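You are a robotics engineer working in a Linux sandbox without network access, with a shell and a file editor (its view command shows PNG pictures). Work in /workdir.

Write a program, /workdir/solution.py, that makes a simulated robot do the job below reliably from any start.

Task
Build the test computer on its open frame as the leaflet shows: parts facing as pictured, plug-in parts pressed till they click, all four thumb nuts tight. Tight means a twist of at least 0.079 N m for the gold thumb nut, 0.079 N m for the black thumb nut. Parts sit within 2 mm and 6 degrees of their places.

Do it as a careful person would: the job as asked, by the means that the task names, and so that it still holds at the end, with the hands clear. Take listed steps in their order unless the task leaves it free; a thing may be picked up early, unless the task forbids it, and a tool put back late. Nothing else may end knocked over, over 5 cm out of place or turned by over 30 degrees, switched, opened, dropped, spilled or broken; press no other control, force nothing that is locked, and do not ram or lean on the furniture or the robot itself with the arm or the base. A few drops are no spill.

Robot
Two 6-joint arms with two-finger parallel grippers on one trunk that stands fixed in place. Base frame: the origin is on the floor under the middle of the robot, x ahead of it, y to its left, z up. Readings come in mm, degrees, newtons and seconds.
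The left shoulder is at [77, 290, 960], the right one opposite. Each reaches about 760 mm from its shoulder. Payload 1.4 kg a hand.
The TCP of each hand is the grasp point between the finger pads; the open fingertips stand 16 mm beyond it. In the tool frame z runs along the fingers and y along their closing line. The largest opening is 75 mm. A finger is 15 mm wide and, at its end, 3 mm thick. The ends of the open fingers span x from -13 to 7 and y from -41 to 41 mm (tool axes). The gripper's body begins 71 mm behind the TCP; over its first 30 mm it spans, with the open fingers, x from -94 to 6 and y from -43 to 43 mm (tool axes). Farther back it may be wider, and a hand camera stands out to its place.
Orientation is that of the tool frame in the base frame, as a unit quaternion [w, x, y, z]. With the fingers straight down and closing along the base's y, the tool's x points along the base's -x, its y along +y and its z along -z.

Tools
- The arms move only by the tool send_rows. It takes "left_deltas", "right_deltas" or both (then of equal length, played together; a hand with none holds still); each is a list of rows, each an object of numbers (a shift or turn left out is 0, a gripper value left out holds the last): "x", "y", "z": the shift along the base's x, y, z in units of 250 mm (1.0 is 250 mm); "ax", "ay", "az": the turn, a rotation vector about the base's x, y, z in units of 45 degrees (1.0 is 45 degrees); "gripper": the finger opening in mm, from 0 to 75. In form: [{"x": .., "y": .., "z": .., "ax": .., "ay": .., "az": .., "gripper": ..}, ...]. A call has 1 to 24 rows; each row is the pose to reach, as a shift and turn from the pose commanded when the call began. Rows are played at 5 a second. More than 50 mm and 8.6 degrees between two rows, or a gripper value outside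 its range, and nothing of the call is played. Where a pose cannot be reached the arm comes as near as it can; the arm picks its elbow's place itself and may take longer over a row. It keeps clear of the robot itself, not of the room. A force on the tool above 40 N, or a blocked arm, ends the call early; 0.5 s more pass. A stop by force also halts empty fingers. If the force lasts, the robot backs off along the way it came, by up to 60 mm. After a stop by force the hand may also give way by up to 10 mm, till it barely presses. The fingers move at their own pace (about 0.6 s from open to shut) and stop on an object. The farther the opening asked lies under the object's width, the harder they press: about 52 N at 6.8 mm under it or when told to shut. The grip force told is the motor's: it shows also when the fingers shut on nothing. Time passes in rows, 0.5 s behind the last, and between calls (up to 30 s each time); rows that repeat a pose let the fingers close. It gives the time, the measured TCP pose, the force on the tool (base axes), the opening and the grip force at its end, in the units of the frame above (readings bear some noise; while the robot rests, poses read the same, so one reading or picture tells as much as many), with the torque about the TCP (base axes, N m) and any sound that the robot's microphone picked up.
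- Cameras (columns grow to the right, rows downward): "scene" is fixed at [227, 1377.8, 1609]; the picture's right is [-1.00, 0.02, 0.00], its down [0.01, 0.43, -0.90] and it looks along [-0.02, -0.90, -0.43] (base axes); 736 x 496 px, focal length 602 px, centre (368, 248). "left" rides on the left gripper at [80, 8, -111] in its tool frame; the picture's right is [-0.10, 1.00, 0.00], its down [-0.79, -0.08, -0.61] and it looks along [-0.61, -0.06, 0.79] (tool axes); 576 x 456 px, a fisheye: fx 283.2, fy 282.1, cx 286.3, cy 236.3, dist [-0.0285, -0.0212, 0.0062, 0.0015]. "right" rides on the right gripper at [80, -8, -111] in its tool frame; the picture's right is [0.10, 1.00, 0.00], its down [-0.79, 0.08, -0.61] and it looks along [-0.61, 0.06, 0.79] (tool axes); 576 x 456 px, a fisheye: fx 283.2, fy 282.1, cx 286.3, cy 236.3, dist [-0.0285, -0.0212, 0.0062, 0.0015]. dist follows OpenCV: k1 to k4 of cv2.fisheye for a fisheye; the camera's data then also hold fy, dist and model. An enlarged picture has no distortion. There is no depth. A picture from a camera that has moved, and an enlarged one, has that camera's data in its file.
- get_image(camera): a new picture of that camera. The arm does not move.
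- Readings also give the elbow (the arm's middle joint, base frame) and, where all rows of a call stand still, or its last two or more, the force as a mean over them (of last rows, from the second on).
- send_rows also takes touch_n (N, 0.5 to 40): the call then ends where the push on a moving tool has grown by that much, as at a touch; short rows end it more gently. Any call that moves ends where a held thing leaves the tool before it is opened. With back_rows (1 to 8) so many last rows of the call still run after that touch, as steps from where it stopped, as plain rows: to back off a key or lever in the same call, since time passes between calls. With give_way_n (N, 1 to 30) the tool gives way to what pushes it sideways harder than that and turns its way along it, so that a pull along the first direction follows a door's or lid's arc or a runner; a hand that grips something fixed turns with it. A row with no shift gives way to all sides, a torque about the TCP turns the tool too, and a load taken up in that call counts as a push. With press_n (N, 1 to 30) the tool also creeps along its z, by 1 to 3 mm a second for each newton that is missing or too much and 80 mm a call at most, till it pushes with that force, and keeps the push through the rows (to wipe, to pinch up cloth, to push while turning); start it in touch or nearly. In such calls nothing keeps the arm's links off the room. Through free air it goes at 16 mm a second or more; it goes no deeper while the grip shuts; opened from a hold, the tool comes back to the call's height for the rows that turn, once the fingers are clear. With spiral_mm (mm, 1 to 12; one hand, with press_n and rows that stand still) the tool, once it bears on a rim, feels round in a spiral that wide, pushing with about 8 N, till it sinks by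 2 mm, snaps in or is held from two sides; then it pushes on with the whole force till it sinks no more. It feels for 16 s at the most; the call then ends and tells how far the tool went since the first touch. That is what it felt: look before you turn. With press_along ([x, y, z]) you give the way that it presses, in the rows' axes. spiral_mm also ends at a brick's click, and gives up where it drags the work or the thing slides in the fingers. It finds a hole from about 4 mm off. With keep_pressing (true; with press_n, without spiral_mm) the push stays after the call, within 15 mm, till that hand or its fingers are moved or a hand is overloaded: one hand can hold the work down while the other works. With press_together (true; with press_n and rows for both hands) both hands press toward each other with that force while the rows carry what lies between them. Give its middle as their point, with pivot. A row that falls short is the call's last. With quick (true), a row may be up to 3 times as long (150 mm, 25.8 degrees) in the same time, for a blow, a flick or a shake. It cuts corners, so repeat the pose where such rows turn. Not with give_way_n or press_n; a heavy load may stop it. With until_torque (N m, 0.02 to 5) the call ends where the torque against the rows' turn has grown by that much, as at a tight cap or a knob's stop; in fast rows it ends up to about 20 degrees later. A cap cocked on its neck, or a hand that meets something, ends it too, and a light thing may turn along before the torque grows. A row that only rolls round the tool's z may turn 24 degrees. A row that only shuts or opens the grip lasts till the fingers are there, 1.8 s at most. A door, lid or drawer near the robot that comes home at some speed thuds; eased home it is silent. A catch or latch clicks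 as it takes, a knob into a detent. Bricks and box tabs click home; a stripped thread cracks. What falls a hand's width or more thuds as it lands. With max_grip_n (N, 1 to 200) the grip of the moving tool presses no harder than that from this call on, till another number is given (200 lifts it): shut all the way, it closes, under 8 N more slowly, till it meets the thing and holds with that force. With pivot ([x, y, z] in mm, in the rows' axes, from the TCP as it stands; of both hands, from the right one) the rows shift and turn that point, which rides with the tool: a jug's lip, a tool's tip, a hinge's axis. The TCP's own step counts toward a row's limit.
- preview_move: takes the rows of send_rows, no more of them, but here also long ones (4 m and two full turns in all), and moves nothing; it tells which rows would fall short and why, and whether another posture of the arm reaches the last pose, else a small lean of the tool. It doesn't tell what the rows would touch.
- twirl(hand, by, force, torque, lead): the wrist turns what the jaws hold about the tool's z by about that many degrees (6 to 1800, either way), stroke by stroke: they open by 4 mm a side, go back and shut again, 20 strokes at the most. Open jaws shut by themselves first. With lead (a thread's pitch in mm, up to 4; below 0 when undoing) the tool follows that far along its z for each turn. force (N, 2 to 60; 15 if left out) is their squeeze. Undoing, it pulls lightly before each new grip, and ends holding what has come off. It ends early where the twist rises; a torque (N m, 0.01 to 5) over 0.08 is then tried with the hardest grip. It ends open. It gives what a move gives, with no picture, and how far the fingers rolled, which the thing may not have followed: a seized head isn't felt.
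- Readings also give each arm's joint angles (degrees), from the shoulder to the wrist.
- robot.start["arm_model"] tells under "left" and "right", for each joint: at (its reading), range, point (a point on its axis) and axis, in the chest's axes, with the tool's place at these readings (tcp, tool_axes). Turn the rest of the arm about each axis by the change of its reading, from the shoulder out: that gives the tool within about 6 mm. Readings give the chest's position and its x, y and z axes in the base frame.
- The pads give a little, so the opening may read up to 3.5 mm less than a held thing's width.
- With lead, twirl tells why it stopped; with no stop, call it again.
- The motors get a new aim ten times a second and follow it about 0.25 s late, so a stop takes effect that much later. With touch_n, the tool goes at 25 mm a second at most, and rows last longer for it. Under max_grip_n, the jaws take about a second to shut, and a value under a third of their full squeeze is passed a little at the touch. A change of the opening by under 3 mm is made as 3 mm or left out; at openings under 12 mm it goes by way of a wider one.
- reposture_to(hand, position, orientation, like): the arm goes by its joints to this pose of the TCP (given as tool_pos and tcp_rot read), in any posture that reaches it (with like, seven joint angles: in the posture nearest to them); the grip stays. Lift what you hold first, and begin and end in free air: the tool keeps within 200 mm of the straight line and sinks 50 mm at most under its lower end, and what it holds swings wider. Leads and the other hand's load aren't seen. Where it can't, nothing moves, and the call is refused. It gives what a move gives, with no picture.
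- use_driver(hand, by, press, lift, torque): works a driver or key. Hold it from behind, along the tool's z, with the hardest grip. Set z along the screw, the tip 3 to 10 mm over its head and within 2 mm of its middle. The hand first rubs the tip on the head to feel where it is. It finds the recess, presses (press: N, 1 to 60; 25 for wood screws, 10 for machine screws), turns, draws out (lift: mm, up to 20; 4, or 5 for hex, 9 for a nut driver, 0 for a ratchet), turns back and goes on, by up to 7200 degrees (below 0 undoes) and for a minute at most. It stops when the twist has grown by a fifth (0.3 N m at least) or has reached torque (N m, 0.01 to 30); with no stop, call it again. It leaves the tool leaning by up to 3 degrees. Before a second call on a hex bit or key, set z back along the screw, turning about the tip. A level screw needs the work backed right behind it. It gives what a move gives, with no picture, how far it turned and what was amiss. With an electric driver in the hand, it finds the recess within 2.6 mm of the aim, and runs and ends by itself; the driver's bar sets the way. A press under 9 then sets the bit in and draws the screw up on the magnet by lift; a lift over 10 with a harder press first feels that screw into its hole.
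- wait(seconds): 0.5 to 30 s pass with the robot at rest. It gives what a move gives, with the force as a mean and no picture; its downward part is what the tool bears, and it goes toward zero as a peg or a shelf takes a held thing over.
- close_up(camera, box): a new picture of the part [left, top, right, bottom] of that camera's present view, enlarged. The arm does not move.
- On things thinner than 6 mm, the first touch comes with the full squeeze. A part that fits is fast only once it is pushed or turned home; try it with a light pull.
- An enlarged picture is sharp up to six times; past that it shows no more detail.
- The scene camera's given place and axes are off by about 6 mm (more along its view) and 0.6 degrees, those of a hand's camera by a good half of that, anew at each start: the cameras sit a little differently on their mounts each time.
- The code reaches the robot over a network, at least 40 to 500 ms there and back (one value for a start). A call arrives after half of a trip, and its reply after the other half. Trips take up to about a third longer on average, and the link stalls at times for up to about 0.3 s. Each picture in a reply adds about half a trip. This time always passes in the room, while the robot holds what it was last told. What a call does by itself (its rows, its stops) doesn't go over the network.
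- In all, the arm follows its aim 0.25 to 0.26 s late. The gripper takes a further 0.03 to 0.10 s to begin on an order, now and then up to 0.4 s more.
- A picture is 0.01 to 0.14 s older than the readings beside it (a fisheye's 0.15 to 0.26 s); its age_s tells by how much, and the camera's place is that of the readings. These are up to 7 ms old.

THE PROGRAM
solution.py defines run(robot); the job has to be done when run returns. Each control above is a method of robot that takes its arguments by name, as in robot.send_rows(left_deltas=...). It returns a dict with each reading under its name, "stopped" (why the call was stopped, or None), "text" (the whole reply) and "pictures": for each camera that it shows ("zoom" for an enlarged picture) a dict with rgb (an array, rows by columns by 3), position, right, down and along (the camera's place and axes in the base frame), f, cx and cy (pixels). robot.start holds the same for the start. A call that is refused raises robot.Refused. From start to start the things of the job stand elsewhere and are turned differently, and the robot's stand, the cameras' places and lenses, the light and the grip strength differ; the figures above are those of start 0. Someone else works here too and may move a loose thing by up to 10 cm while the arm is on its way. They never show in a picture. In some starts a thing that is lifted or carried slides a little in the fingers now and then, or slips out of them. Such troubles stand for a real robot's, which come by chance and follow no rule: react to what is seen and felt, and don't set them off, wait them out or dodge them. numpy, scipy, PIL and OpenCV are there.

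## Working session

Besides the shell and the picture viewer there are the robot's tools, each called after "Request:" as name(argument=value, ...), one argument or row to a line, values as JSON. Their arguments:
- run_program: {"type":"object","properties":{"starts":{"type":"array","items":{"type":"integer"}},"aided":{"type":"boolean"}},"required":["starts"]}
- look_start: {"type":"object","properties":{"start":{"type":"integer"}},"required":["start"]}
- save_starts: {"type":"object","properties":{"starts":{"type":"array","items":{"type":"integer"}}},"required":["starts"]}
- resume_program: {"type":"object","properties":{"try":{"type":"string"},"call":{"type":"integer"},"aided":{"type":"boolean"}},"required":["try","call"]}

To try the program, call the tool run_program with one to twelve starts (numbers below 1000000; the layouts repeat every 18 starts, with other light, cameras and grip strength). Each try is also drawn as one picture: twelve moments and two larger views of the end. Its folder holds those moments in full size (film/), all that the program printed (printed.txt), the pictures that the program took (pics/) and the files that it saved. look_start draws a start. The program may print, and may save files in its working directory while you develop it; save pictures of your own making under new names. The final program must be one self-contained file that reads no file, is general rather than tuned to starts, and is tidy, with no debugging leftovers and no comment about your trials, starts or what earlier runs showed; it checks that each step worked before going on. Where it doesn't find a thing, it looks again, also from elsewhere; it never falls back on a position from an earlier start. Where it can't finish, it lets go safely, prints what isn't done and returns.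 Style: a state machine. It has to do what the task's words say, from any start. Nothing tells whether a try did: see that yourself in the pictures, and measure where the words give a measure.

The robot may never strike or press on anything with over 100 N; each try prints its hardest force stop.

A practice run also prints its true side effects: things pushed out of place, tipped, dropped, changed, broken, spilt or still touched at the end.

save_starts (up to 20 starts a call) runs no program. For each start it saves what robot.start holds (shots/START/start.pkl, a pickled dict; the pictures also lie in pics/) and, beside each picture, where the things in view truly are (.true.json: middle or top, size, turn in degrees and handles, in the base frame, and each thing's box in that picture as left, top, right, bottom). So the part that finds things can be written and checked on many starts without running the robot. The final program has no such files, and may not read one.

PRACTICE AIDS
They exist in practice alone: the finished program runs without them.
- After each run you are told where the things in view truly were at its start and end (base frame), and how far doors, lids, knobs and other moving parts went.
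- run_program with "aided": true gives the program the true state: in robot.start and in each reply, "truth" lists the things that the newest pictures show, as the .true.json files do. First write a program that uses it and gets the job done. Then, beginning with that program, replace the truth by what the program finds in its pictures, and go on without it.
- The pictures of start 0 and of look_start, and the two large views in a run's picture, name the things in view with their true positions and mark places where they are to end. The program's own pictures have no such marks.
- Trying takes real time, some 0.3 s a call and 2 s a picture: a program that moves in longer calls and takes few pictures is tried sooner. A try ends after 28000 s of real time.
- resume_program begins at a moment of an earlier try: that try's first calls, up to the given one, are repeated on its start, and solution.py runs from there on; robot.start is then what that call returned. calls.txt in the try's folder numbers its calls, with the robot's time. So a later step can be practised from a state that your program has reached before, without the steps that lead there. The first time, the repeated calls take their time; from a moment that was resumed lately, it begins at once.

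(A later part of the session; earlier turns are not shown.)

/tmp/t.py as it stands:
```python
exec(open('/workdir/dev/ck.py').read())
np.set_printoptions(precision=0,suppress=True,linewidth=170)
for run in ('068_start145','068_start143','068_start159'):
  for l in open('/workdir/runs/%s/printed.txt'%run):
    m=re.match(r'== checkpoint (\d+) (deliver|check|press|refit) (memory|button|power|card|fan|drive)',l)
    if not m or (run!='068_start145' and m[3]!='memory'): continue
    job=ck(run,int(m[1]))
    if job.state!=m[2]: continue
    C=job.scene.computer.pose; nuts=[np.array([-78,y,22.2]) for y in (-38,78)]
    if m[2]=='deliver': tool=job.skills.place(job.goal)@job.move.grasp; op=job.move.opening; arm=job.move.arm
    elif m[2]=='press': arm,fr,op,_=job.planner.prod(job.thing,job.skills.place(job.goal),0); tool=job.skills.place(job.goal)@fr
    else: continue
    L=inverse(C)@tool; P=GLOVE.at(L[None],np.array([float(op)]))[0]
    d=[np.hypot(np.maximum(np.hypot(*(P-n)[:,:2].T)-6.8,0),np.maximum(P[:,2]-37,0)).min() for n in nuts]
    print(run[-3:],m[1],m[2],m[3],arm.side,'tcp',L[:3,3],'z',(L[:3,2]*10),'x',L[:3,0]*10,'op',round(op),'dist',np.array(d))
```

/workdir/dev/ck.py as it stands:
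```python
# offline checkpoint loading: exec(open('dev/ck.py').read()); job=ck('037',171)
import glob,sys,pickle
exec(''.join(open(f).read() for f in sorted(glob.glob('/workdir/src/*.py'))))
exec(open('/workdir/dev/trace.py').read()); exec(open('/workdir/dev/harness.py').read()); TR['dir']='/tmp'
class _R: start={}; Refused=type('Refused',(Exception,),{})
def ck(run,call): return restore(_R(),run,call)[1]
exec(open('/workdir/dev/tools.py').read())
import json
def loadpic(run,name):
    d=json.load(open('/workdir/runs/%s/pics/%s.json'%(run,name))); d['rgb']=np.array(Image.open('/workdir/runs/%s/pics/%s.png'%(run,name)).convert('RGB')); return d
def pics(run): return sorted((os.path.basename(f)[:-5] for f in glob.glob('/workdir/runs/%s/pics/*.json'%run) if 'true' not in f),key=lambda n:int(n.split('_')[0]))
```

```bash
cd /workdir && cat src/f_arm.py; sed -n '/def prod/,/def [a-z_]*(self/p' src/h_plan.py
```

```text
# ---------------------------------------------------------------------- arms

SHUT_TIPS = oblong((-5.9, 6.6), (-2.8, 2.8), TIP)


class Trouble(Exception):
    """A step did not go as it should."""


class Ear:
    """Counts the push fits that have clicked home and not popped out again, and keeps where a hand was at the last pop."""

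    def __init__(self):
        self.clicks, self.popped = 0, None


class Arm:
    """One arm. Poses given to it are true ones: it allows for calibration, friction, load and soft joints."""

    STIFFNESS = np.array([80.0, 80.0, 80.0, 10.0, 10.0, 10.0]) * 1000 * np.pi / 180
    LAG = np.array([0.25, 0.75, 0.6, 0.55, 0.45, 0.33])
    RUN_UP = np.array([0.35, 0.8, 0.8, 0.8, 0.7, 0.7])
    PACE = np.array([0.2, 0.12, 0.12, 0.16, 0.2, 1.0])

    def __init__(self, robot, side, belief, ear):
        self.robot, self.side, self.chain, self.ear = robot, side, Chain(side), ear
        self.posture, self.clicked = Posture(np.zeros(6), np.zeros(6)), False
        self.note(robot.start)
        self.aim = self.posture.q.copy()
        self.lens = View(robot.start["pictures"][side])
        self.calibration = Calibration(self.chain, inverse(self.chain.tool(self.aim)) @ self.lens.read, belief)
        self.leads = np.array([-self.LAG, self.LAG])
        self.resting = self.chain.joints(pose((350, 430 * self.chain.mirror, 1000), hand_axes(10 * self.chain.mirror, 8)))
        self.goal, self.load, self.gain, self.oriented, self.watching = self.aim.copy(), None, np.ones(3), False, False

    @property
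    def tool(self):
        return self.calibration.tool(self.posture)

    @property
    def eye(self):
        return self.calibration.eye(self.posture)

    def note(self, reply):
        w, x, y, z = reply[self.side + "_tcp_rot"]
        self.posture.q = self.chain.joints(pose(reply[self.side + "_tool_pos"], Rotation.from_quat((x, y, z, w)).as_matrix()))
        self.opening, self.moment = reply[self.side + "_gripper_width"], np.array(reply[self.side + "_moment"])
        self.reply, self.heard = reply, " ".join(line for line in reply["text"].splitlines() if line.startswith("heard"))
        for sound in re.findall("click|snap|pop", self.heard):
            self.clicked = sound != "pop"
            self.ear.clicks += 1 if self.clicked else -1
            self.ear.popped = self.ear.popped if self.clicked else self.tool[:3, 3]

    def picture(self, box=None):
        """A picture, or an enlarged part of one, taken while the arm is at rest."""
        for _ in range(4):
            if box is None:
                picture = self.robot.get_image(camera=self.side)["pictures"][self.side]
            else:
                picture = self.robot.close_up(camera=self.side, box=[float(edge) for edge in box])["pictures"]["zoom"]
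            view, before = View(picture, gain=self.gain), self.posture.q
            self.posture.q = self.chain.joints(view.read @ inverse(self.calibration.mount))
            if np.abs(self.posture.q - before).max() < 0.4:
                break
            trace("swinging", self.posture.q - before)
        self.calibration.wander(1.0)
        view.eye = self.eye
        return view

    def yielding(self, q, force, point):
        """Degrees that the joints give way to a force at a point in the tool frame."""
        points, hinges, tool = self.chain.links(q)
        return (np.cross(apply(tool, point) - points, force) * hinges).sum(1) / self.STIFFNESS

    def command(self, q, way):
        """The joint command under which the arm stops at q when it comes from a given side."""
        aim = q + self.leads.mean(0) + way * (self.leads[1] - self.leads[0]) / 2
        if self.load is not None:
            aim = aim + self.yielding(q, UP * self.load.kind.weight, apply(self.load.local, self.load.kind.centre))
        return aim

    def play(self, aims, opening=None, **options):
        """Sends joint commands as rows."""
        aims = [np.clip(aim, np.maximum(JOINT_LOW, (-180, -180, LEAST_BEND - 6.0, -180, -180, -180)) + 0.1, JOINT_HIGH - 0.1) for aim in aims]
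        longest = np.array([46.0, 8.2]) * (3 if options.get("quick") else 1)
        tools = [self.chain.tool(aim) for aim in (self.aim, *aims)]
        counts = [math.floor((gap(a, b) / longest).max()) + 1 for a, b in zip(tools, tools[1:])]
        aims = [aim for a, b, count in zip([self.aim, *aims], aims, counts) for aim in np.linspace(a, b, count + 1)[1:]]
        while aims:
            part, aims, start = aims[:24], aims[24:], self.chain.tool(self.aim)
            steps = [np.r_[(tool[:3, 3] - start[:3, 3]) / 250, turn_of(tool[:3, :3] @ start[:3, :3].T) / 45]
                     for tool in map(self.chain.tool, part)]
            rows = [dict(zip(("x", "y", "z", "ax", "ay", "az"), map(float, step))) for step in steps]
            if opening is not None:
                rows[0]["gripper"] = opening
            self.note(self.robot.send_rows(**{self.side + "_deltas": rows}, **options))
            self.calibration.wander(np.abs(part[-1] - self.aim).max())
            for aim in part:
                self.posture.trend = np.clip(self.posture.trend + (aim - self.aim) / self.LAG, -1, 1)
                self.aim = aim
            if self.reply["stopped"] or "out of reach" in self.reply["text"]:
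                reason = self.reply["stopped"] or "out of reach"
                self.relax()
                raise Trouble(f"the {self.side} arm was stopped: {reason}")

    def relax(self):
        """Makes the present pose the commanded one."""
        self.aim, self.goal = self.posture.q.copy(), self.posture.q.copy()
        self.restate()

    def restate(self):
        """Names the commanded pose outright, since rows only ever add to it."""
        tool = self.chain.tool(self.aim)
        x, y, z, w = Rotation.from_matrix(tool[:3, :3]).as_quat()
        self.note(self.robot.reposture_to(hand=self.side, position=tool[:3, 3].tolist(), orientation=[w, x, y, z]))

    def timed(self, aims, speed):
        """Rows along a string of commands, of so many millimetres at most, that go gently at the ends and near full stretch."""
        aims = np.array([self.aim, *aims])
        shares = np.linspace(0, 1, 9)[1:, None]
        fine = np.vstack([aims[:1], *(a + shares * (b - a) for a, b in zip(aims, aims[1:]))])
        tools = [self.chain.tool(q) for q in fine]
        steps = np.c_[[gap(a, b) for a, b in zip(tools, tools[1:])], np.abs(np.diff(fine, axis=0))]
        limits = np.r_[speed, min(7.5, speed / 3), np.maximum(speed * self.PACE, 1.5)]
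        stretched = steps[:, 4] / np.interp(fine[1:, 2], (30, 55), (1.1, 5.0))
        clock = np.cumsum(np.r_[0.0, np.maximum((steps / limits).max(1), stretched) + 1e-9])
        count = math.ceil(clock[-1]) + 2
        pace = np.minimum(np.minimum(np.arange(1, count + 1), np.arange(count, 0, -1)), 3.0)
        pace = np.full(count, 1.0) if count < 5 else pace
        while clock[-1] * pace.max() / pace.sum() > 1.0:
            pace = np.insert(pace, len(pace) // 2, pace.max())
        moments = np.cumsum(pace) / pace.sum() * clock[-1]
        rows = np.stack([np.interp(moments, clock, joint) for joint in fine.T], 1)
        return [*rows, rows[-1]]

    def commands(self, path):
        """Commands for a string of joint positions, each leading in the direction in which the joint moves."""
        aims, way, last = [], self.posture.trend, self.goal
        for q in path:
            way = np.clip(way + (q - last) / 0.1, -1, 1)
            aims.append(self.command(q, way))
            last = q
        return aims

    def follow(self, path, speed=40.0):
        rows = self.timed(self.commands(path), speed)
        self.play(rows + rows[-1:] * 2 * (speed > 20))
        self.goal = path[-1]

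    def line(self, start, end):
        """Joint positions along the straight way between two poses."""
        count = math.ceil(max(gap(start, end)) / 8) + 1
        return [self.reaching(blend(start, end, share)) for share in np.linspace(0, 1, count + 1)[1:]]

    def reaching(self, tool, way=np.zeros(6)):
        """The joint position for a pose. Where the arm is too short, the hand leans out about its own or its load's foot."""
        def leaning(angle):
            return self.calibration.exact(turned_about(tool, foot, turn(angle * axis)), way)

        def spare(angle):
            q = leaning(angle)
            return min(q[2] - LEAST_BEND, JOINT_HIGH[3] - 1.0 - q[3])

        points = apply(tool, SHUT_TIPS if self.load is None else apply(self.load.local, self.load.shape.corners))
        foot, axis = points[points[:, 2] < points[:, 2].min() + 4.0].mean(0), unit(np.cross(tool[:3, 3] - self.chain.base, UP))
        most = np.clip(lean(tool) - 114.0, 0.0, 30.0)
        return within_range(leaning(brentq(spare, 0.0, most, xtol=0.02) if spare(0.0) < 0 < spare(most) else 0.0))

    def slide(self, tool, speed=12.0):
        self.follow(self.line(self.tool, tool), speed)

    def approach(self, tool, back):
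        """Comes to a pose from a little way back, with every joint running up from a known side."""
        start = within_range(self.calibration.exact(shifted(tool, back)))
        step = self.reaching(tool) - start
        way = np.where(np.abs(step) > 0.15, np.sign(step), (1, 1, 1, 1, 1, self.chain.mirror))
        q = self.reaching(tool, way)
        behind = q - way * np.maximum(np.abs(step), self.RUN_UP)
        first, second, last = self.command(behind, -way), self.command(behind, way), self.command(q, way)
        count = max(4, math.ceil(norm(back) / 6))
        rows = self.timed([first], 15.0) + [second + (last - second) * share for share in np.linspace(0, 1, count + 1)]
        self.play([*rows, last])
        self.goal = q
        if (self.tool - tool)[:3, 3] @ unit(back) < 2.5:
            self.learn_leads(q, (way > 0).astype(int))

    def learn_leads(self, q, side):
        effect = self.chain.jacobian(q) * np.repeat((1.0, 2.5), 3)[:, None]
        miss = np.clip(np.linalg.solve(effect.T @ effect + 0.8 * np.eye(6), effect.T @ effect @ (q - self.posture.q)), -1, 1)
        self.leads[side, np.arange(6)] += 0.5 * miss
        self.leads[1 - side, np.arange(6)] += 0.2 * miss
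        self.leads = np.clip(self.leads, [-2.4 * self.LAG, 0 * self.LAG], [0 * self.LAG, 2.4 * self.LAG])

    def strength(self, q, point, way=-UP):
        """The hardest push at a point in the tool frame that the soft joints can keep up."""
        give = self.yielding(q, 20.0 * way, point)
        far, wide = gap(self.chain.tool(q), self.chain.tool(q + give))
        return 20.0 * min(112.0 / far, 18.5 / wide, 9.7 / abs(give[1]))

    def push(self, tool, force, point, rows=5):
        """Aims at a pose and leans toward it with a force that acts at a point in the tool frame."""
        q = self.calibration.exact(tool)
        aim = self.command(q, np.zeros(6)) + self.yielding(q, force, point)
        far, wide = gap(self.chain.tool(self.aim), self.chain.tool(aim))
        rows = max(rows, math.ceil(max(far / 30, wide / 5)))
        self.play([self.aim + (aim - self.aim) * share for share in (*np.linspace(0, 1, rows + 1)[1:], 1.0)])
        self.goal = self.posture.q.copy()

    def thrust(self, tool, force, point):
        """Raises a push for a moment to more than the arm can keep up."""
        q = self.calibration.exact(tool)
        top = self.command(q, np.zeros(6)) + self.yielding(q, force, point)
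        far, wide = gap(self.chain.tool(self.aim), self.chain.tool(top))
        rise = np.linspace(self.aim, top, math.ceil(max(far / 130, wide / 23)) + 1)
        self.play([*rise[1:], top, top, *rise[-2::-1], self.aim], quick=True)
        self.goal = self.posture.q.copy()

    def haul(self, path, force, point):
        """Moves along joint positions against a force."""
        forces = np.broadcast_to(force, (len(path), 3))
        aims = [aim + self.yielding(q, load, point) for aim, q, load in zip(self.commands(path), path, forces)]
        self.play(self.timed(aims, 6.0))
        self.goal = self.posture.q.copy()

    def stir(self, tool, radius, force, point):
        """Presses down at a pose while going round it in ever smaller circles."""
        angles = np.radians(np.arange(0, 22 * 50, 50))
        ways = np.c_[np.cos(angles), np.sin(angles), 0 * angles]
        sizes = np.linspace(1.0, 0.25, len(ways))
        path = [self.calibration.exact(shifted(tool, radius * size * way)) for size, way in zip(sizes, ways)]
        forces = [force * (0.25 * size * np.cross(UP, way) - UP) for size, way in zip(sizes, ways)]
        aims = [aim + self.yielding(q, load, point) for aim, q, load in zip(self.commands(path), path, forces)]
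        q = self.calibration.exact(tool)
        self.play([*aims, *[self.command(q, np.zeros(6)) + self.yielding(q, -force * UP, point)] * 2])
        self.goal = self.posture.q.copy()

    def spin(self, tool, angle, step, force=np.zeros(3), middle=None, opening=None):
        """Turns the hand from a pose about a vertical axis, by so many degrees a row, after setting the fingers."""
        count, middle = math.ceil(abs(angle) / step), tool[:3, 3] if middle is None else middle
        shares = np.r_[0.5, np.arange(1.5, count + 1), count + 1] / (count + 1)
        path = [self.calibration.exact(turned_about(tool, middle, rz(angle * share))) for share in shares]
        aims = [aim + self.yielding(q, force, np.zeros(3)) for aim, q in zip(self.commands(path), path)]
        self.play([self.aim] * (opening is not None) + [*aims, aims[-1]], opening, quick=step > 7)
        self.goal = path[-1]

    def holds(self, width):
        """Whether the shut fingers stand far enough apart to have a thing of some width between them."""
        return self.opening > max(0.85 * width - 1.5, width - 7.0)

    def grip(self, opening):
        for _ in range(3):
            self.note(self.robot.send_rows(**{self.side + "_deltas": [{"gripper": float(np.clip(opening, 0, 75))}] * 2}))
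            if not self.reply["stopped"]:
                return
            self.relax()


def drawn_in(q):
    """Joint positions with an overstretched elbow bent a little, without turning the hand."""
    short = np.maximum(LEAST_BEND - q[..., 2:3], 0.0)
    return q + short * (0, 0, 1, -1, 0, 0) + np.minimum(short, LEAST_BEND - STRAIGHT) / 2 * (0, -1, 0, 1, 0, 0)


def within_range(q):
    """The nearest joint position that the arm can take."""
    return np.clip(drawn_in(q), JOINT_LOW, JOINT_HIGH)
    def prod(self, thing, place, attempt):
        """For pressing on top of a part that stands in a place: the arm, its pose on the part, the opening and the point of touch."""
        size, crown = np.ptp(thing.shape.corners, axis=0)[:2], thing.kind.crown
        along, across = np.eye(3)[np.argsort(-size)]
        touches, points = [], []
        tilts = [np.eye(3), *(turn(axis * angle) for axis in (along, across) for angle in range(-40, 41, 5) if angle)]
        for tilt, closing in itertools.product(tilts, (along, -along, across, -across)):
            axes = tilt @ np.c_[np.cross(closing, -UP), closing, -UP]
            touching = SHUT_TIPS[SHUT_TIPS @ axes[2] < (SHUT_TIPS @ axes[2]).min() + 0.1]
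            spread = size.max() > 40 and abs(axes[:, 1] @ along) > 0.999
            narrowing = (size.min() < 20 < size.max() / 2) * (12.5 - np.ptp(touching @ axes.T @ across))
            points.append(crown - 0.45 * narrowing * np.sign(crown @ across) * across)
            touches.append((pose(points[-1] - axes @ touching.mean(0), axes), 0.35 * size.max() * spread,
                            narrowing * (0.2 + 0.1 * norm(crown[:2]))))
        touches, met = Grasps(*zip(*touches)), shifted(place, apply(thing.pose - place, crown))
        costs = self.standing_costs(touches, raised(met, 5.0)[None], self.scene.relief(), 3.0)[0][0] + touches.costs
        if not np.isfinite(costs).any():
            raise Trouble(f"the top of the {thing.name} is out of reach")
        for side, index in np.argwhere(np.isfinite(costs)):
            arm, frame = self.arms[side], touches.frames[index]
            strength = arm.strength(arm.calibration.exact(place @ frame), apply(inverse(frame), points[index]))
            costs[side, index] += max((36.0 + 4 * attempt) / strength - 1.0, 0.0) * 9.0 * (1 + attempt)
        side, index = np.unravel_index(costs.argmin(), costs.shape)
        return self.arms[side], touches.frames[index], touches.widths[index], points[index]

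    def vantage(self, arm, thing, point, axis):
```

```bash
cd /workdir && export OMP_NUM_THREADS=1 && sed -i 's/for y in (-38,78)/for y in (-58,98)/; s/for run in (.*):/for run in ("068_start145",):/; s/(memory|button|power|card|fan|drive)/(memory|button|power|card|fan|drive|black|cooler|heat|contact)/' /tmp/t.py && timeout 100 python3 /tmp/t.py; sed -n 589,730p runs/068_start145/printed.txt | cut -c1-190
```

```text
145 464 deliver contact left tcp [16.  7. 45.] z [ -0.   0. -10.] x [-0. 10.  0.] op 63 dist [58. 95.]
145 489 deliver heat left tcp [-14.  73.  45.] z [  0.   0. -10.] x [-10.  -0.  -0.] op 33 dist [114.  51.]
145 508 press heat left tcp [-13.  73.  57.] z [ -0.  -0. -10.] x [-0. 10.  0.] op 0 dist [86. 58.]
145 532 deliver black left tcp [16. 50. 54.] z [ -0.  -0. -10.] x [-10.  -3.   0.] op 27 dist [122.  82.]
145 581 deliver black left tcp [  6. -28.  56.] z [ 6. -4. -7.] x [-6.  3. -7.] op 27 dist [55. 47.]
145 632 deliver power right tcp [-16. -56.  55.] z [ 5.  0. -9.] x [-9. -0. -5.] op 22 dist [ 51. 127.]
145 682 deliver memory left tcp [-44.  68.  50.] z [  0.  -2. -10.] x [ 0. 10. -2.] op 20 dist [96. 25.]
145 717 deliver memory left tcp [-63.  66.  52.] z [ -0.  -3. -10.] x [ 0. 10. -3.] op 12 dist [97. 23.]
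145 743 press memory left tcp [-63.  20.  72.] z [ -0.   0. -10.] x [-10.   0.  -0.] op 47 dist [50. 50.]
145 796 deliver cooler left tcp [ 16.   8. 130.] z [ -0.   0. -10.] x [-0. 10.  0.] op 49 dist [113. 126.]
145 826 deliver fan right tcp [-18. -12. 146.] z [-0.  7. -7.] x [ 0. -7. -7.] op 38 dist [109. 139.]
145 839 press fan left tcp [-17.   8. 154.] z [  1.  -0. -10.] x [-0. 10. -0.] op 0 dist [127. 139.]
145 903 deliver button left tcp [-62. -98.  38.] z [ -0.   0. -10.] x [  0. -10.  -0.] op 29 dist [ 11. 112.]
145 928 deliver drive right tcp [  10. -101.   72.] z [ 5.  0. -9.] x [-9.  0. -5.] op 20 dist [ 84. 179.]
145 989 deliver card left tcp [-15. 104.  83.] z [ 7.  0. -7.] x [-7. -0. -7.] op 26 dist [141.  66.]
145 1013 press card left tcp [ 17. 105. 105.] z [  1.  -0. -10.] x [-0. 10. -0.] op 0 dist [148. 102.]
== checkpoint 621 pick power module t=1518 real=1851
163 meas power module  ok  q0.62 s0.57 c0.67 n350 su1.4 tw[ 0.7 -1.1 -1.1 -0.5  0.4 -1.1] @[ 418.8 -225.4  742.8]
164 meas power module  ok  q0.49 s0.43 c0.57 n457 su1.5 tw[-0.3 -1.4 -0.4 -0.3  0.2 -0.3] @[ 418.  -225.9  743.5]
close_on miss [-4.07  0.59  1.6 ]
close_on miss [ 0.85 -0.19  0.18]
gripped 8.2 8.1
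choose power module deliver right 8.45 21.5 [ 0.5  -0.03 -0.87] [435.7  101.47 763.3 ]
== checkpoint 632 deliver power module t=1548 real=1871
witness [  1.27   2.74 122.91  41.1   65.9  -55.41]
165 meas frame         ok  q0.66 s0.65 c0.66 n342 su1.8 tw[ 1.8 -1.9  0.2 -0.  -0.1 -0.2] @[445.  155.2 740.3]
166 meas power module  ok  q0.50 s0.45 c0.56 n379 su1.0 tw[ 0.6 -0.2  0.4 -0.6  0.3 -0.2] @[433.  100.8 790.1]
167 meas frame         ok  q0.62 s0.63 c0.62 n334 su3.2 tw[ 1.1 -1.8  0.  -0.2  0.2 -0.1] @[444.2 155.  740.1]
168 meas power module  ok  q0.58 s0.56 c0.59 n525 su1.7 tw[ 1.6 -2.4 -1.6  0.  -0.8  0. ] @[435.   98.2 788.6]
169 meas frame         ok  q0.65 s0.64 c0.65 n324 su0.8 tw[-0.1  0.1  0.2  0.1 -0.   0.1] @[443.4 156.7 740.3]
170 meas power module  ok  q0.52 s0.46 c0.59 n402 su0.7 tw[ 0.1  0.   0.1 -0.1  0.2 -0.1] @[432.9  99.5 774.5]
171 meas frame         ok  q0.60 s0.62 c0.59 n299 su2.0 tw[ 0.4 -0.6 -0.6  0.   0.1  0. ] @[443.8 155.9 739.5]
172 meas power module  ok  q0.58 s0.56 c0.60 n439 su1.3 tw[ 1.1 -2.  -1.2 -0.1 -0.1 -0.1] @[434.   97.4 773.3]
hover [-3.03 -1.6 ] 10.91 11.51 [-0.02  0.28 -0.74  0.08  0.43  0.14]
hover [-0.91 -0.47] 13.84 14.09 [ 0.04  0.11  0.16 -0.46  0.22  0.02]
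lower [ 0.19 -0.16] [8.1  8.19] [-0.4  0.8  3.6] 
bear 4.0 [-0.02 -0.54] [7.59 7.64] [-0.1 -2.3  3.6] 
lower [-0.47  0.51] [7.26 7.44] [-0.9 -0.7  4.9] 
bear 6.0 [-0.4  -0.71] [6.52 6.6 ] [-0.1  0.9  5.5] 
bear 12.0 [-1.79 -1.22] [4.21 4.37] [-0.9 -0.4  9.9] 
bear 18.0 [-3.32 -2.6 ] [0.85 1.23] [ 0.5  0.8 17.2] 
bear 19.27 [-3.73 -2.82] [-0.14  0.35] [ 0.  -0.7 18.1] 
witness None
173 meas frame         ok  q0.63 s0.63 c0.63 n299 su1.1 tw[ 0.1 -0.6 -0.6  0.   0.1 -0. ] @[443.7 155.8 739.5]
174 meas power module  ok  q0.52 s0.46 c0.57 n329 su0.5 tw[ 0.3  0.  -0.1 -0.   0.1 -0.1] @[436.7 100.4 768.2]
175 meas frame         ok  q0.61 s0.64 c0.58 n310 su1.2 tw[ 0.1 -0.2 -0.4 -0.   0.   0. ] @[443.8 156.1 739.7]
176 meas power module  ok  q0.56 s0.60 c0.52 n379 su1.3 tw[ 0.8 -1.9 -1.1 -0.2 -0.1 -0. ] @[437.2  98.4 767.3]
in touch [ 0.08 -0.47] [4.9  5.39]
== checkpoint 653 check power module t=1597 real=1968
177 meas frame         ok  q0.61 s0.59 c0.62 n361 su1.5 tw[ 1.3 -0.2  1.1  0.1 -0.2 -0.1] @[445.1 156.1 741.2]
178 meas power module  ok  q0.52 s0.40 c0.68 n433 su2.6 tw[-0.3 -2.7  3.7  7.1 -0.1 -0.9] @[436.1 100.2 770. ]
179 meas frame         ok  q0.63 s0.64 c0.62 n305 su0.9 tw[ 0.  -0.  -0.2 -0.   0.   0. ] @[443.8 156.1 739.8]
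180 meas power module  ok  q0.58 s0.49 c0.69 n554 su1.7 tw[ 0.1 -1.1 -0.1  0.  -0.7 -0.1] @[436.8  99.2 769.7]
inspect [-0.1  -0.74] 6.39 7.6
== checkpoint 656 refit power module t=1599 real=1975
181 meas power module  ok  q0.54 s0.48 c0.60 n422 su0.6 tw[ 0.   0.4 -0.6  0.1  0.   0.5] @[436.3 100.6 769.7]
182 meas power module  ok  q0.39 s0.36 c0.42 n411 su0.7 tw[ 0.3 -0.3  0.1 -0.  -0.   0.2] @[436.6 100.  770.4]
close_on miss [ 0.1  -0.11  0.66]
gripped 8.2 8.1
lower [0.51 0.13] [6.88 7.08] [ 1.3 -0.4  2.1] 
bear 6.0 [0.78 0.87] [6.7  6.99] [ 0.3 -0.7  4.2] 
bear 12.0 [1.05 1.51] [5.2  5.48] [-0.5 -0.2 11.6] 
bear 18.0 [0.8  2.05] [3.2 3.5] [-1.5  1.1 14. ] 
   #669 send_rows ['heard: snap'] None []
bear 23.0 [0.7  2.04] [-1.33 -0.9 ] [ 1.3 -0.4 20.2] heard: snap
== checkpoint 672 check power module t=1641 real=2021
183 meas frame         ok  q0.67 s0.68 c0.67 n393 su1.1 tw[ 0.2  0.1  0.1  0.1 -0.1 -0.2] @[444.  156.4 740.1]
184 meas power module  ok  q0.58 s0.50 c0.68 n440 su0.6 tw[ 0.3 -0.   0.3 -0.2  0.2 -0.1] @[436.6 100.4 763.6]
inspect [ 0.17 -0.06] 0.29 0.5
== checkpoint 674 accept power module t=1642 real=2023
choose memory pick left 3.82 20.4 [-0.05 -0.25 -0.97] [ 396.43 -107.18  744.07]
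== checkpoint 674 pick memory t=1642 real=2025
185 meas memory        ok  q0.79 s0.80 c0.77 n300 su1.3 tw[-0.3 -1.7  0.5  0.1  0.3 -0.1] @[ 396.  -108.9  744.6]
186 meas memory        ok  q0.65 s0.70 c0.61 n294 su0.9 tw[ 0.3  0.1 -0.1 -0.1  0.   0. ] @[ 396.5 -107.7  743.9]
close_on miss [-0.42 -0.65 -0.41]
gripped 6.0 7.0
choose memory deliver left 1.39 20.4 [-0.02 -0.25 -0.97] [401.35 179.09 763.53]
== checkpoint 682 deliver memory t=1661 real=2038
witness [ 40.46  43.56  71.42  48.21  69.58 -49.54]
187 meas frame         ok  q0.63 s0.67 c0.60 n246 su1.2 tw[ 0.7 -0.1  0.8 -0.  -0.1 -0.2] @[444.6 156.2 740.9]
188 meas memory        ok  q0.57 s0.60 c0.53 n246 su0.7 tw[ 0.   0.7 -0.4  0.  -0.  -0.1] @[401.8 178.4 784. ]
189 meas frame         ok  q0.57 s0.61 c0.54 n312 su2.6 tw[-2.4  2.5  1.3  0.1  0.3  0.1] @[441.4 159.  741.4]
190 meas memory        ok  q0.62 s0.65 c0.58 n350 su1.3 tw[ 0.1  0.4  1.4 -1.4 -0.   0. ] @[401.8 178.5 785.3]
191 meas frame         ok  q0.63 s0.64 c0.62 n228 su0.5 tw[-0.   0.1 -0.1 -0.   0.   0. ] @[443.7 156.6 740. ]
192 meas memory        ok  q0.53 s0.53 c0.52 n249 su0.7 tw[ 0.  -0.3  0.3  0.1  0.1  0.1] @[401.6 178.1 772.7]
193 meas frame         ok  q0.59 s0.62 c0.57 n306 su0.8 tw[-0.1  0.1 -0.1 -0.1  0.  -0. ] @[443.7 156.7 739.9]
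194 meas memory        ok  q0.62 s0.67 c0.57 n347 su0.4 tw[-0.  -0.2  0.3 -0.5  0.1  0. ] @[401.5 177.7 773. ]
hover [ 0.51 -1.63] 8.94 9.8 [-0.13 -0.06  0.11 -0.04  0.01  0.13]
hover [-0.79 -0.08] 7.92 8.24 [ 0.06 -0.1  -0.03 -0.01  0.16  0.23]
lower [ 0.47 -0.86] [3.31 3.79] [ 0.1 -0.3  2.5] 
lower [ 0.9  -0.76] [2.78 3.46] [-0.3  0.1  2.9] 
bear 6.0 [-0.36  0.15] [2.62 3.13] [0.1 0.5 4.2] 
bear 12.0 [-0.82  0.  ] [1.49 1.64] [-0.6  0.5  8.4] 
bear 18.0 [-0.93  0.57] [0.38 0.44] [-0.5  0.4 15.6] 
bear 23.0 [-1.26  2.28] [-1.73  0.38] [ 0.1 -0.9 20.4] 
   #697 send_rows ['heard: snap'] None []
bear 27.0 [-3.51  5.05] [-6.54 -1.64] [-0.8 -2.5 23.5] heard: snap
== checkpoint 700 check memory t=1704 real=2103
195 meas frame         ok  q0.64 s0.64 c0.63 n338 su0.5 tw[ 0.2  0.3  0.1  0.  -0.   0. ] @[443.9 156.9 740.2]
196 meas memory        ok  q0.60 s0.59 c0.61 n313 su1.2 tw[ 0.1 -0.4  0.5  0.9 -0.3 -0.2] @[401.5 179.3 764.1]
197 meas frame         ok  q0.59 s0.61 c0.58 n305 su0.8 tw[ 0.2 -0.2  0.  -0.  -0.  -0. ] @[444.  156.4 740.1]
198 meas memory        ok  q0.57 s0.54 c0.60 n412 su1.3 tw[-0.1 -0.2 -0.5 -0.2 -0.   0. ] @[401.4 179.  763.6]
inspect [ 0.28 -0.57] -0.65 0.94
== checkpoint 703 accept memory t=1705 real=2108
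choose memory pick left 7.61 16.4 [ 0.05 -0.25 -0.97] [ 439.35 -107.02  743.91]
== checkpoint 703 pick memory t=1705 real=2109
199 meas memory        ok  q0.77 s0.76 c0.78 n308 su0.7 tw[ 0.  -1.1  0.3 -0.1  0.  -0.1] @[ 439.4 -108.1  744.2]
200 meas memory        ok  q0.65 s0.70 c0.61 n280 su0.8 tw[ 0.1 -0.  -0.3 -0.1  0.  -0. ] @[ 439.4 -107.4  743.6]
close_on miss [-4.17  3.04 -3.39]
close_on miss [-2.65  2.12 -1.67]
close_on miss [-1.98  0.82 -3.47]
close_on miss [-1.83  0.98 -2.48]
close_on miss [-0.28 -0.36 -1.33]
close_on miss [-1.84  1.89 -0.94]
gripped 6.0 7.0
choose memory deliver left 3.97 12.4 [-0.02 -0.26 -0.96] [382.42 180.81 763.71]
== checkpoint 717 deliver memory t=1744 real=2132
witness [ 51.01  18.04 106.8   30.36  84.34 -10.71]
201 meas frame         ok  q0.55 s0.58 c0.51 n221 su0.9 tw[ 0.5 -0.   0.7  0.  -0.1 -0. ] @[444.3 156.7 740.8]
202 meas memory        ok  q0.63 s0.70 c0.56 n246 su0.5 tw[-0.   0.4 -0.4 -0.1  0.1 -0.1] @[380.4 180.2 783.1]
203 meas frame         ok  q0.55 s0.53 c0.57 n276 su1.6 tw[-1.5  1.1  0.8  0.   0.1  0.1] @[442.3 157.9 740.9]
204 meas memory        ok  q0.65 s0.61 c0.70 n403 su1.5 tw[ 0.1  1.7  0.6 -0.7 -0.2 -0.2] @[380.5 181.6 783.7]
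205 meas frame         ok  q0.58 s0.58 c0.58 n219 su1.3 tw[-0.5 -0.1  0.1 -0.   0.1 -0. ] @[443.2 156.6 740.2]
206 meas memory        ok  q0.60 s0.65 c0.56 n255 su1.6 tw[ 0.  -0.1  0.1  0.6  0.1  0.1] @[380.5 181.4 769.8]
207 meas frame         ok  q0.55 s0.51 c0.59 n261 su0.9 tw[-0.1 -0.3  0.3 -0.   0.  -0.1] @[443.5 156.3 740.4]
208 meas memory        ok  q0.61 s0.60 c0.62 n424 su1.7 tw[ 0.2  1.3  0.  -1.1 -0.  -0.4] @[380.8 182.3 769.8]
hover [-1.92  1.15] 5.78 6.68 [-0.04 -0.38 -0.14  0.02 -0.04 -0.16]
hover [-0.96  0.72] 7.44 7.61 [ 0.1  -0.32  0.18 -0.27 -0.   -0.  ]
hover [-2.65  0.19] 8.14 8.18 [ 0.01 -0.02 -0.12 -0.33  0.09  0.09]
hover [-0.21 -0.11] 8.48 8.65 [ 0.02  0.05 -0.14  0.18  0.06  0.17]
lower [-0.55 -0.62] [5.66 5.83] [-1.2  1.4  1.8] 
bear 4.0 [-1.05  1.69] [3.67 4.99] [-0.4  0.1  2.3] 
stir [-0.24  1.89] [1.5  2.14] [ 0.7 -0.6 -0.1] 
lower [0.2  1.22] [1.78 2.11] [-0.1  2.   3.1] 
bear 6.0 [0.14 1.9 ] [1.18 1.98] [0.7 0.3 5.3] 
bear 12.0 [-0.46  2.16] [-0.12  0.85] [ 0.7  0.6 10.6] 
bear 18.0 [-0.52  3.08] [-1.4  -0.04] [ 0.3 -0.7 16.7] 
bear 23.0 [-0.9  4.3] [-2.47 -0.34] [ 0.5 -0.4 21.2] 
bear 27.0 [-2.76  5.89] [-4.75 -1.36] [-1.2 -0.4 24.7] 
== checkpoint 740 check memory t=1804 real=2237
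209 meas frame         ok  q0.59 s0.62 c0.57 n260 su0.9 tw[ 0.5 -0.6  0.3 -0.  -0.1 -0.1] @[444.1 156.  740.5]
210 meas memory        ok  q0.65 s0.68 c0.63 n358 su0.9 tw[-0.1 -0.3 -0.1  1.  -0.1  0.1] @[382.2 180.7 765.5]
211 meas frame         ok  q0.54 s0.51 c0.57 n266 su2.0 tw[ 0.3 -0.6  0.3 -0.  -0.  -0.1] @[443.9 155.8 740.5]
212 meas memory*       ok  q0.59 s0.56 c0.62 n453 su0.7 tw[ 0.5  1.7 -0.3 -2.  -0.  -0.7] @[382.7 181.8 765.2]
inspect [1.07 1.15] 0.28 2.64
== checkpoint 743 press memory t=1806 real=2247
213 meas frame         ok  q0.64 s0.68 c0.60 n263 su1.1 tw[ 0.3  0.   0.5  0.1 -0.2 -0. ] @[444.1 156.4 740.6]
214 meas memory        ok  q0.66 s0.73 c0.60 n417 su2.2 tw[-1.2 -2.7  1.1 -0.5 -0.2 -0.1] @[381.4 178.8 766.4]
press 14.0 0.01 [-0.   -0.23  0.73] [ 0.04  0.05 -0.07] [-0.3  0.7 13.8] 
press 21.0 0.28 [0.3  0.33 0.15] [ 0.16  0.04 -0.07] [-1.   0.4 19.7] 
   #754 send_rows ['heard: snap'] None []
press 27.0 0.32 [ 0.35  0.64 -1.52] [ 0.04 -0.18 -0.08] [ 1.1 -1.3 26.6] heard: snap
== checkpoint 756 check memory t=1839 real=2278
215 meas frame         ok  q0.63 s0.68 c0.59 n275 su0.8 tw[-0.2  0.4  0.2  0.1 -0.   0.1] @[443.4 156.8 740.3]
216 meas memory        ok  q0.71 s0.81 c0.62 n305 su3.3 tw[ 1.3 -0.5 -2.8  0.4  1.   0.2] @[383.2 180.2 761. ]
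inspect [ 0.79 -0.22] -2.4 -1.53
== checkpoint 758 accept memory t=1841 real=2282
choose cooler
```

```bash
cd /workdir && cat runs/070_start145/printed.txt | cut -c1-200; tail -3 runs/070_start145/calls.txt; grep -n "checkpoint.*gold" runs/068_start145/printed.txt; ls runs/069_start177/pics | wc -l; ls runs/069_start177/pics | tail -5; ls runs/069_start177; nproc
```

```text
TRUE start {'centre': [444.0, 154.0, 756.0], 'yaw': -93.0, 'tilt': 0, 'foot_top_z': [740.0, 773.0]}
TRUE start {'centre': [446.0, 174.0, 777.0], 'yaw': -93.0, 'tilt': 0, 'foot_top_z': [761.0, 793.0]}
TRUE start {'centre': [418.0, 364.0, 759.0], 'yaw': -89.0, 'tilt': 0, 'foot_top_z': [756.0, 763.0]}
TRUE start {'centre': [363.0, 101.0, 770.0], 'yaw': 69.0, 'tilt': 0, 'foot_top_z': [763.0, 778.0]}
TRUE start {'centre': [372.0, 257.0, 770.0], 'yaw': -30.0, 'tilt': 0, 'foot_top_z': [763.0, 778.0]}
110 meas frame         ok  q0.65 s0.62 c0.69 n458 su0.8 tw[ 0.2 -0.2 -0.3  0.1  0.1 -0.2] @[443.4 156.9 739.7]
111 meas gold nut      ok  q0.69 s0.62 c0.77 n359 su1.0 tw[ 0.   0.3  1.  -0.5 -0.4 -0. ] @[362.  104.4 763.6]
STROKE 70 1.31 0.11 12.7 
TRUE 70 {'centre': [363.0, 101.0, 770.0], 'yaw': 69.0, 'tilt': 0, 'foot_top_z': [763.0, 778.0]}
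STROKE 70 1.35 0.1 12.7 
TRUE 70 {'centre': [363.0, 101.0, 770.0], 'yaw': 68.0, 'tilt': 0, 'foot_top_z': [763.0, 778.0]}
STROKE 120 1.2 0.02 12.7 
TRUE 120 {'centre': [363.0, 101.0, 770.0], 'yaw': 67.0, 'tilt': 0, 'foot_top_z': [763.0, 778.0]}
STROKE 120 1.07 0.11 12.7 
TRUE 120 {'centre': [363.0, 101.0, 770.0], 'yaw': 67.0, 'tilt': 0, 'foot_top_z': [763.0, 778.0]}
STROKE -90 -0.59 -0.09 12.7 
TRUE -90 {'centre': [363.0, 101.0, 770.0], 'yaw': 120.0, 'tilt': 0, 'foot_top_z': [763.0, 778.0]}
STROKE -90 -0.65 0.03 12.7 
TRUE -90 {'centre': [363.0, 101.0, 771.0], 'yaw': -151.0, 'tilt': 0, 'foot_top_z': [763.0, 778.0]}
STROKE -90 -0.62 -0.02 12.7 
TRUE -90 {'centre': [363.0, 101.0, 771.0], 'yaw': -61.0, 'tilt': 0, 'foot_top_z': [763.0, 778.0]}
STROKE -90 -0.4 -0.02 12.7 
TRUE -90 {'centre': [363.0, 101.0, 771.0], 'yaw': 30.0, 'tilt': 0, 'foot_top_z': [764.0, 779.0]}
STROKE -90 -0.66 -0.03 12.7 
TRUE -90 {'centre': [363.0, 101.0, 771.0], 'yaw': 120.0, 'tilt': 0, 'foot_top_z': [764.0, 779.0]}
STROKE -90 -0.57 -0.03 12.7 
TRUE -90 {'centre': [363.0, 101.0, 771.0], 'yaw': -150.0, 'tilt': 0, 'foot_top_z': [764.0, 779.0]}
STROKE -90 -0.46 -0.0 12.7 
TRUE -90 {'centre': [363.0, 101.0, 772.0], 'yaw': -60.0, 'tilt': 0, 'foot_top_z': [764.0, 779.0]}
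STROKE -90 -0.7 -0.06 12.7 
TRUE -90 {'centre': [363.0, 101.0, 772.0], 'yaw': 30.0, 'tilt': 0, 'foot_top_z': [764.0, 779.0]}
TRUE end {'centre': [446.0, 174.0, 777.0], 'yaw': -93.0, 'tilt': 0, 'foot_top_z': [761.0, 793.0]}
TRUE end {'centre': [363.0, 101.0, 772.0], 'yaw': 30.0, 'tilt': 0, 'foot_top_z': [764.0, 779.0]}
TRUE end {'centre': [372.0, 257.0, 770.0], 'yaw': -30.0, 'tilt': 0, 'foot_top_z': [763.0, 778.0]}
479 1092.2 s send_rows
480 1092.5 s get_image
481 1092.9 s get_image
138:== checkpoint 97 pick gold nut t=127 real=336
145:== checkpoint 107 arrange gold nut t=157 real=357
147:== checkpoint 107 deliver gold nut t=157 real=359
148:== checkpoint 107 put_down gold nut t=157 real=359
150:== checkpoint 114 arrange gold nut t=176 real=376
152:== checkpoint 114 pick gold nut t=176 real=381
158:== checkpoint 123 arrange gold nut t=195 real=397
160:== checkpoint 123 deliver gold nut t=195 real=399
161:== checkpoint 123 put_down gold nut t=195 real=399
164:== checkpoint 125 recover gold nut t=201 real=405
165:== checkpoint 129 search gold nut t=208 real=408
175:== checkpoint 134 search gold nut t=214 real=424
181:== checkpoint 140 arrange gold nut t=228 real=437
240:== checkpoint 195 pick gold nut t=355 real=560
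246:== checkpoint 204 arrange gold nut t=380 real=576
248:== checkpoint 204 deliver gold nut t=380 real=579
249:== checkpoint 204 put_down gold nut t=380 real=579
251:== checkpoint 211 arrange gold nut t=399 real=596
253:== checkpoint 211 draw gold nut t=399 real=598
260:== checkpoint 224 arrange gold nut t=427 real=621
262:== checkpoint 224 draw gold nut t=427 real=622
271:== checkpoint 240 arrange gold nut t=465 real=652
296:== checkpoint 262 pick gold nut t=512 real=708
304:== checkpoint 272 deliver gold nut t=540 real=729
312:== checkpoint 282 tighten gold nut t=566 real=764
325:== checkpoint 309 check gold nut t=668 real=873
329:== checkpoint 311 accept gold nut t=670 real=875
331:== checkpoint 311 pick gold nut t=670 real=881
339:== checkpoint 321 put_down gold nut t=699 real=905
342:== checkpoint 323 recover gold nut t=707 real=911
343:== checkpoint 327 search gold nut t=713 real=913
352:== checkpoint 333 pick gold nut t=718 real=925
357:== checkpoint 340 recover gold nut t=737 real=936
358:== checkpoint 344 review gold nut t=744 real=939
368:== checkpoint 351 pick gold nut t=749 real=951
376:== checkpoint 361 deliver gold nut t=778 real=967
413:== checkpoint 409 tighten gold nut t=914 real=1121
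425:== checkpoint 434 check gold nut t=1007 real=1214
429:== checkpoint 436 accept gold nut t=1009 real=1216
568
991_zoom.png
994_zoom.json
994_zoom.png
995_zoom.json
995_zoom.png
calls.txt
film
film.png
pics
printed.txt
solution.py
2
```

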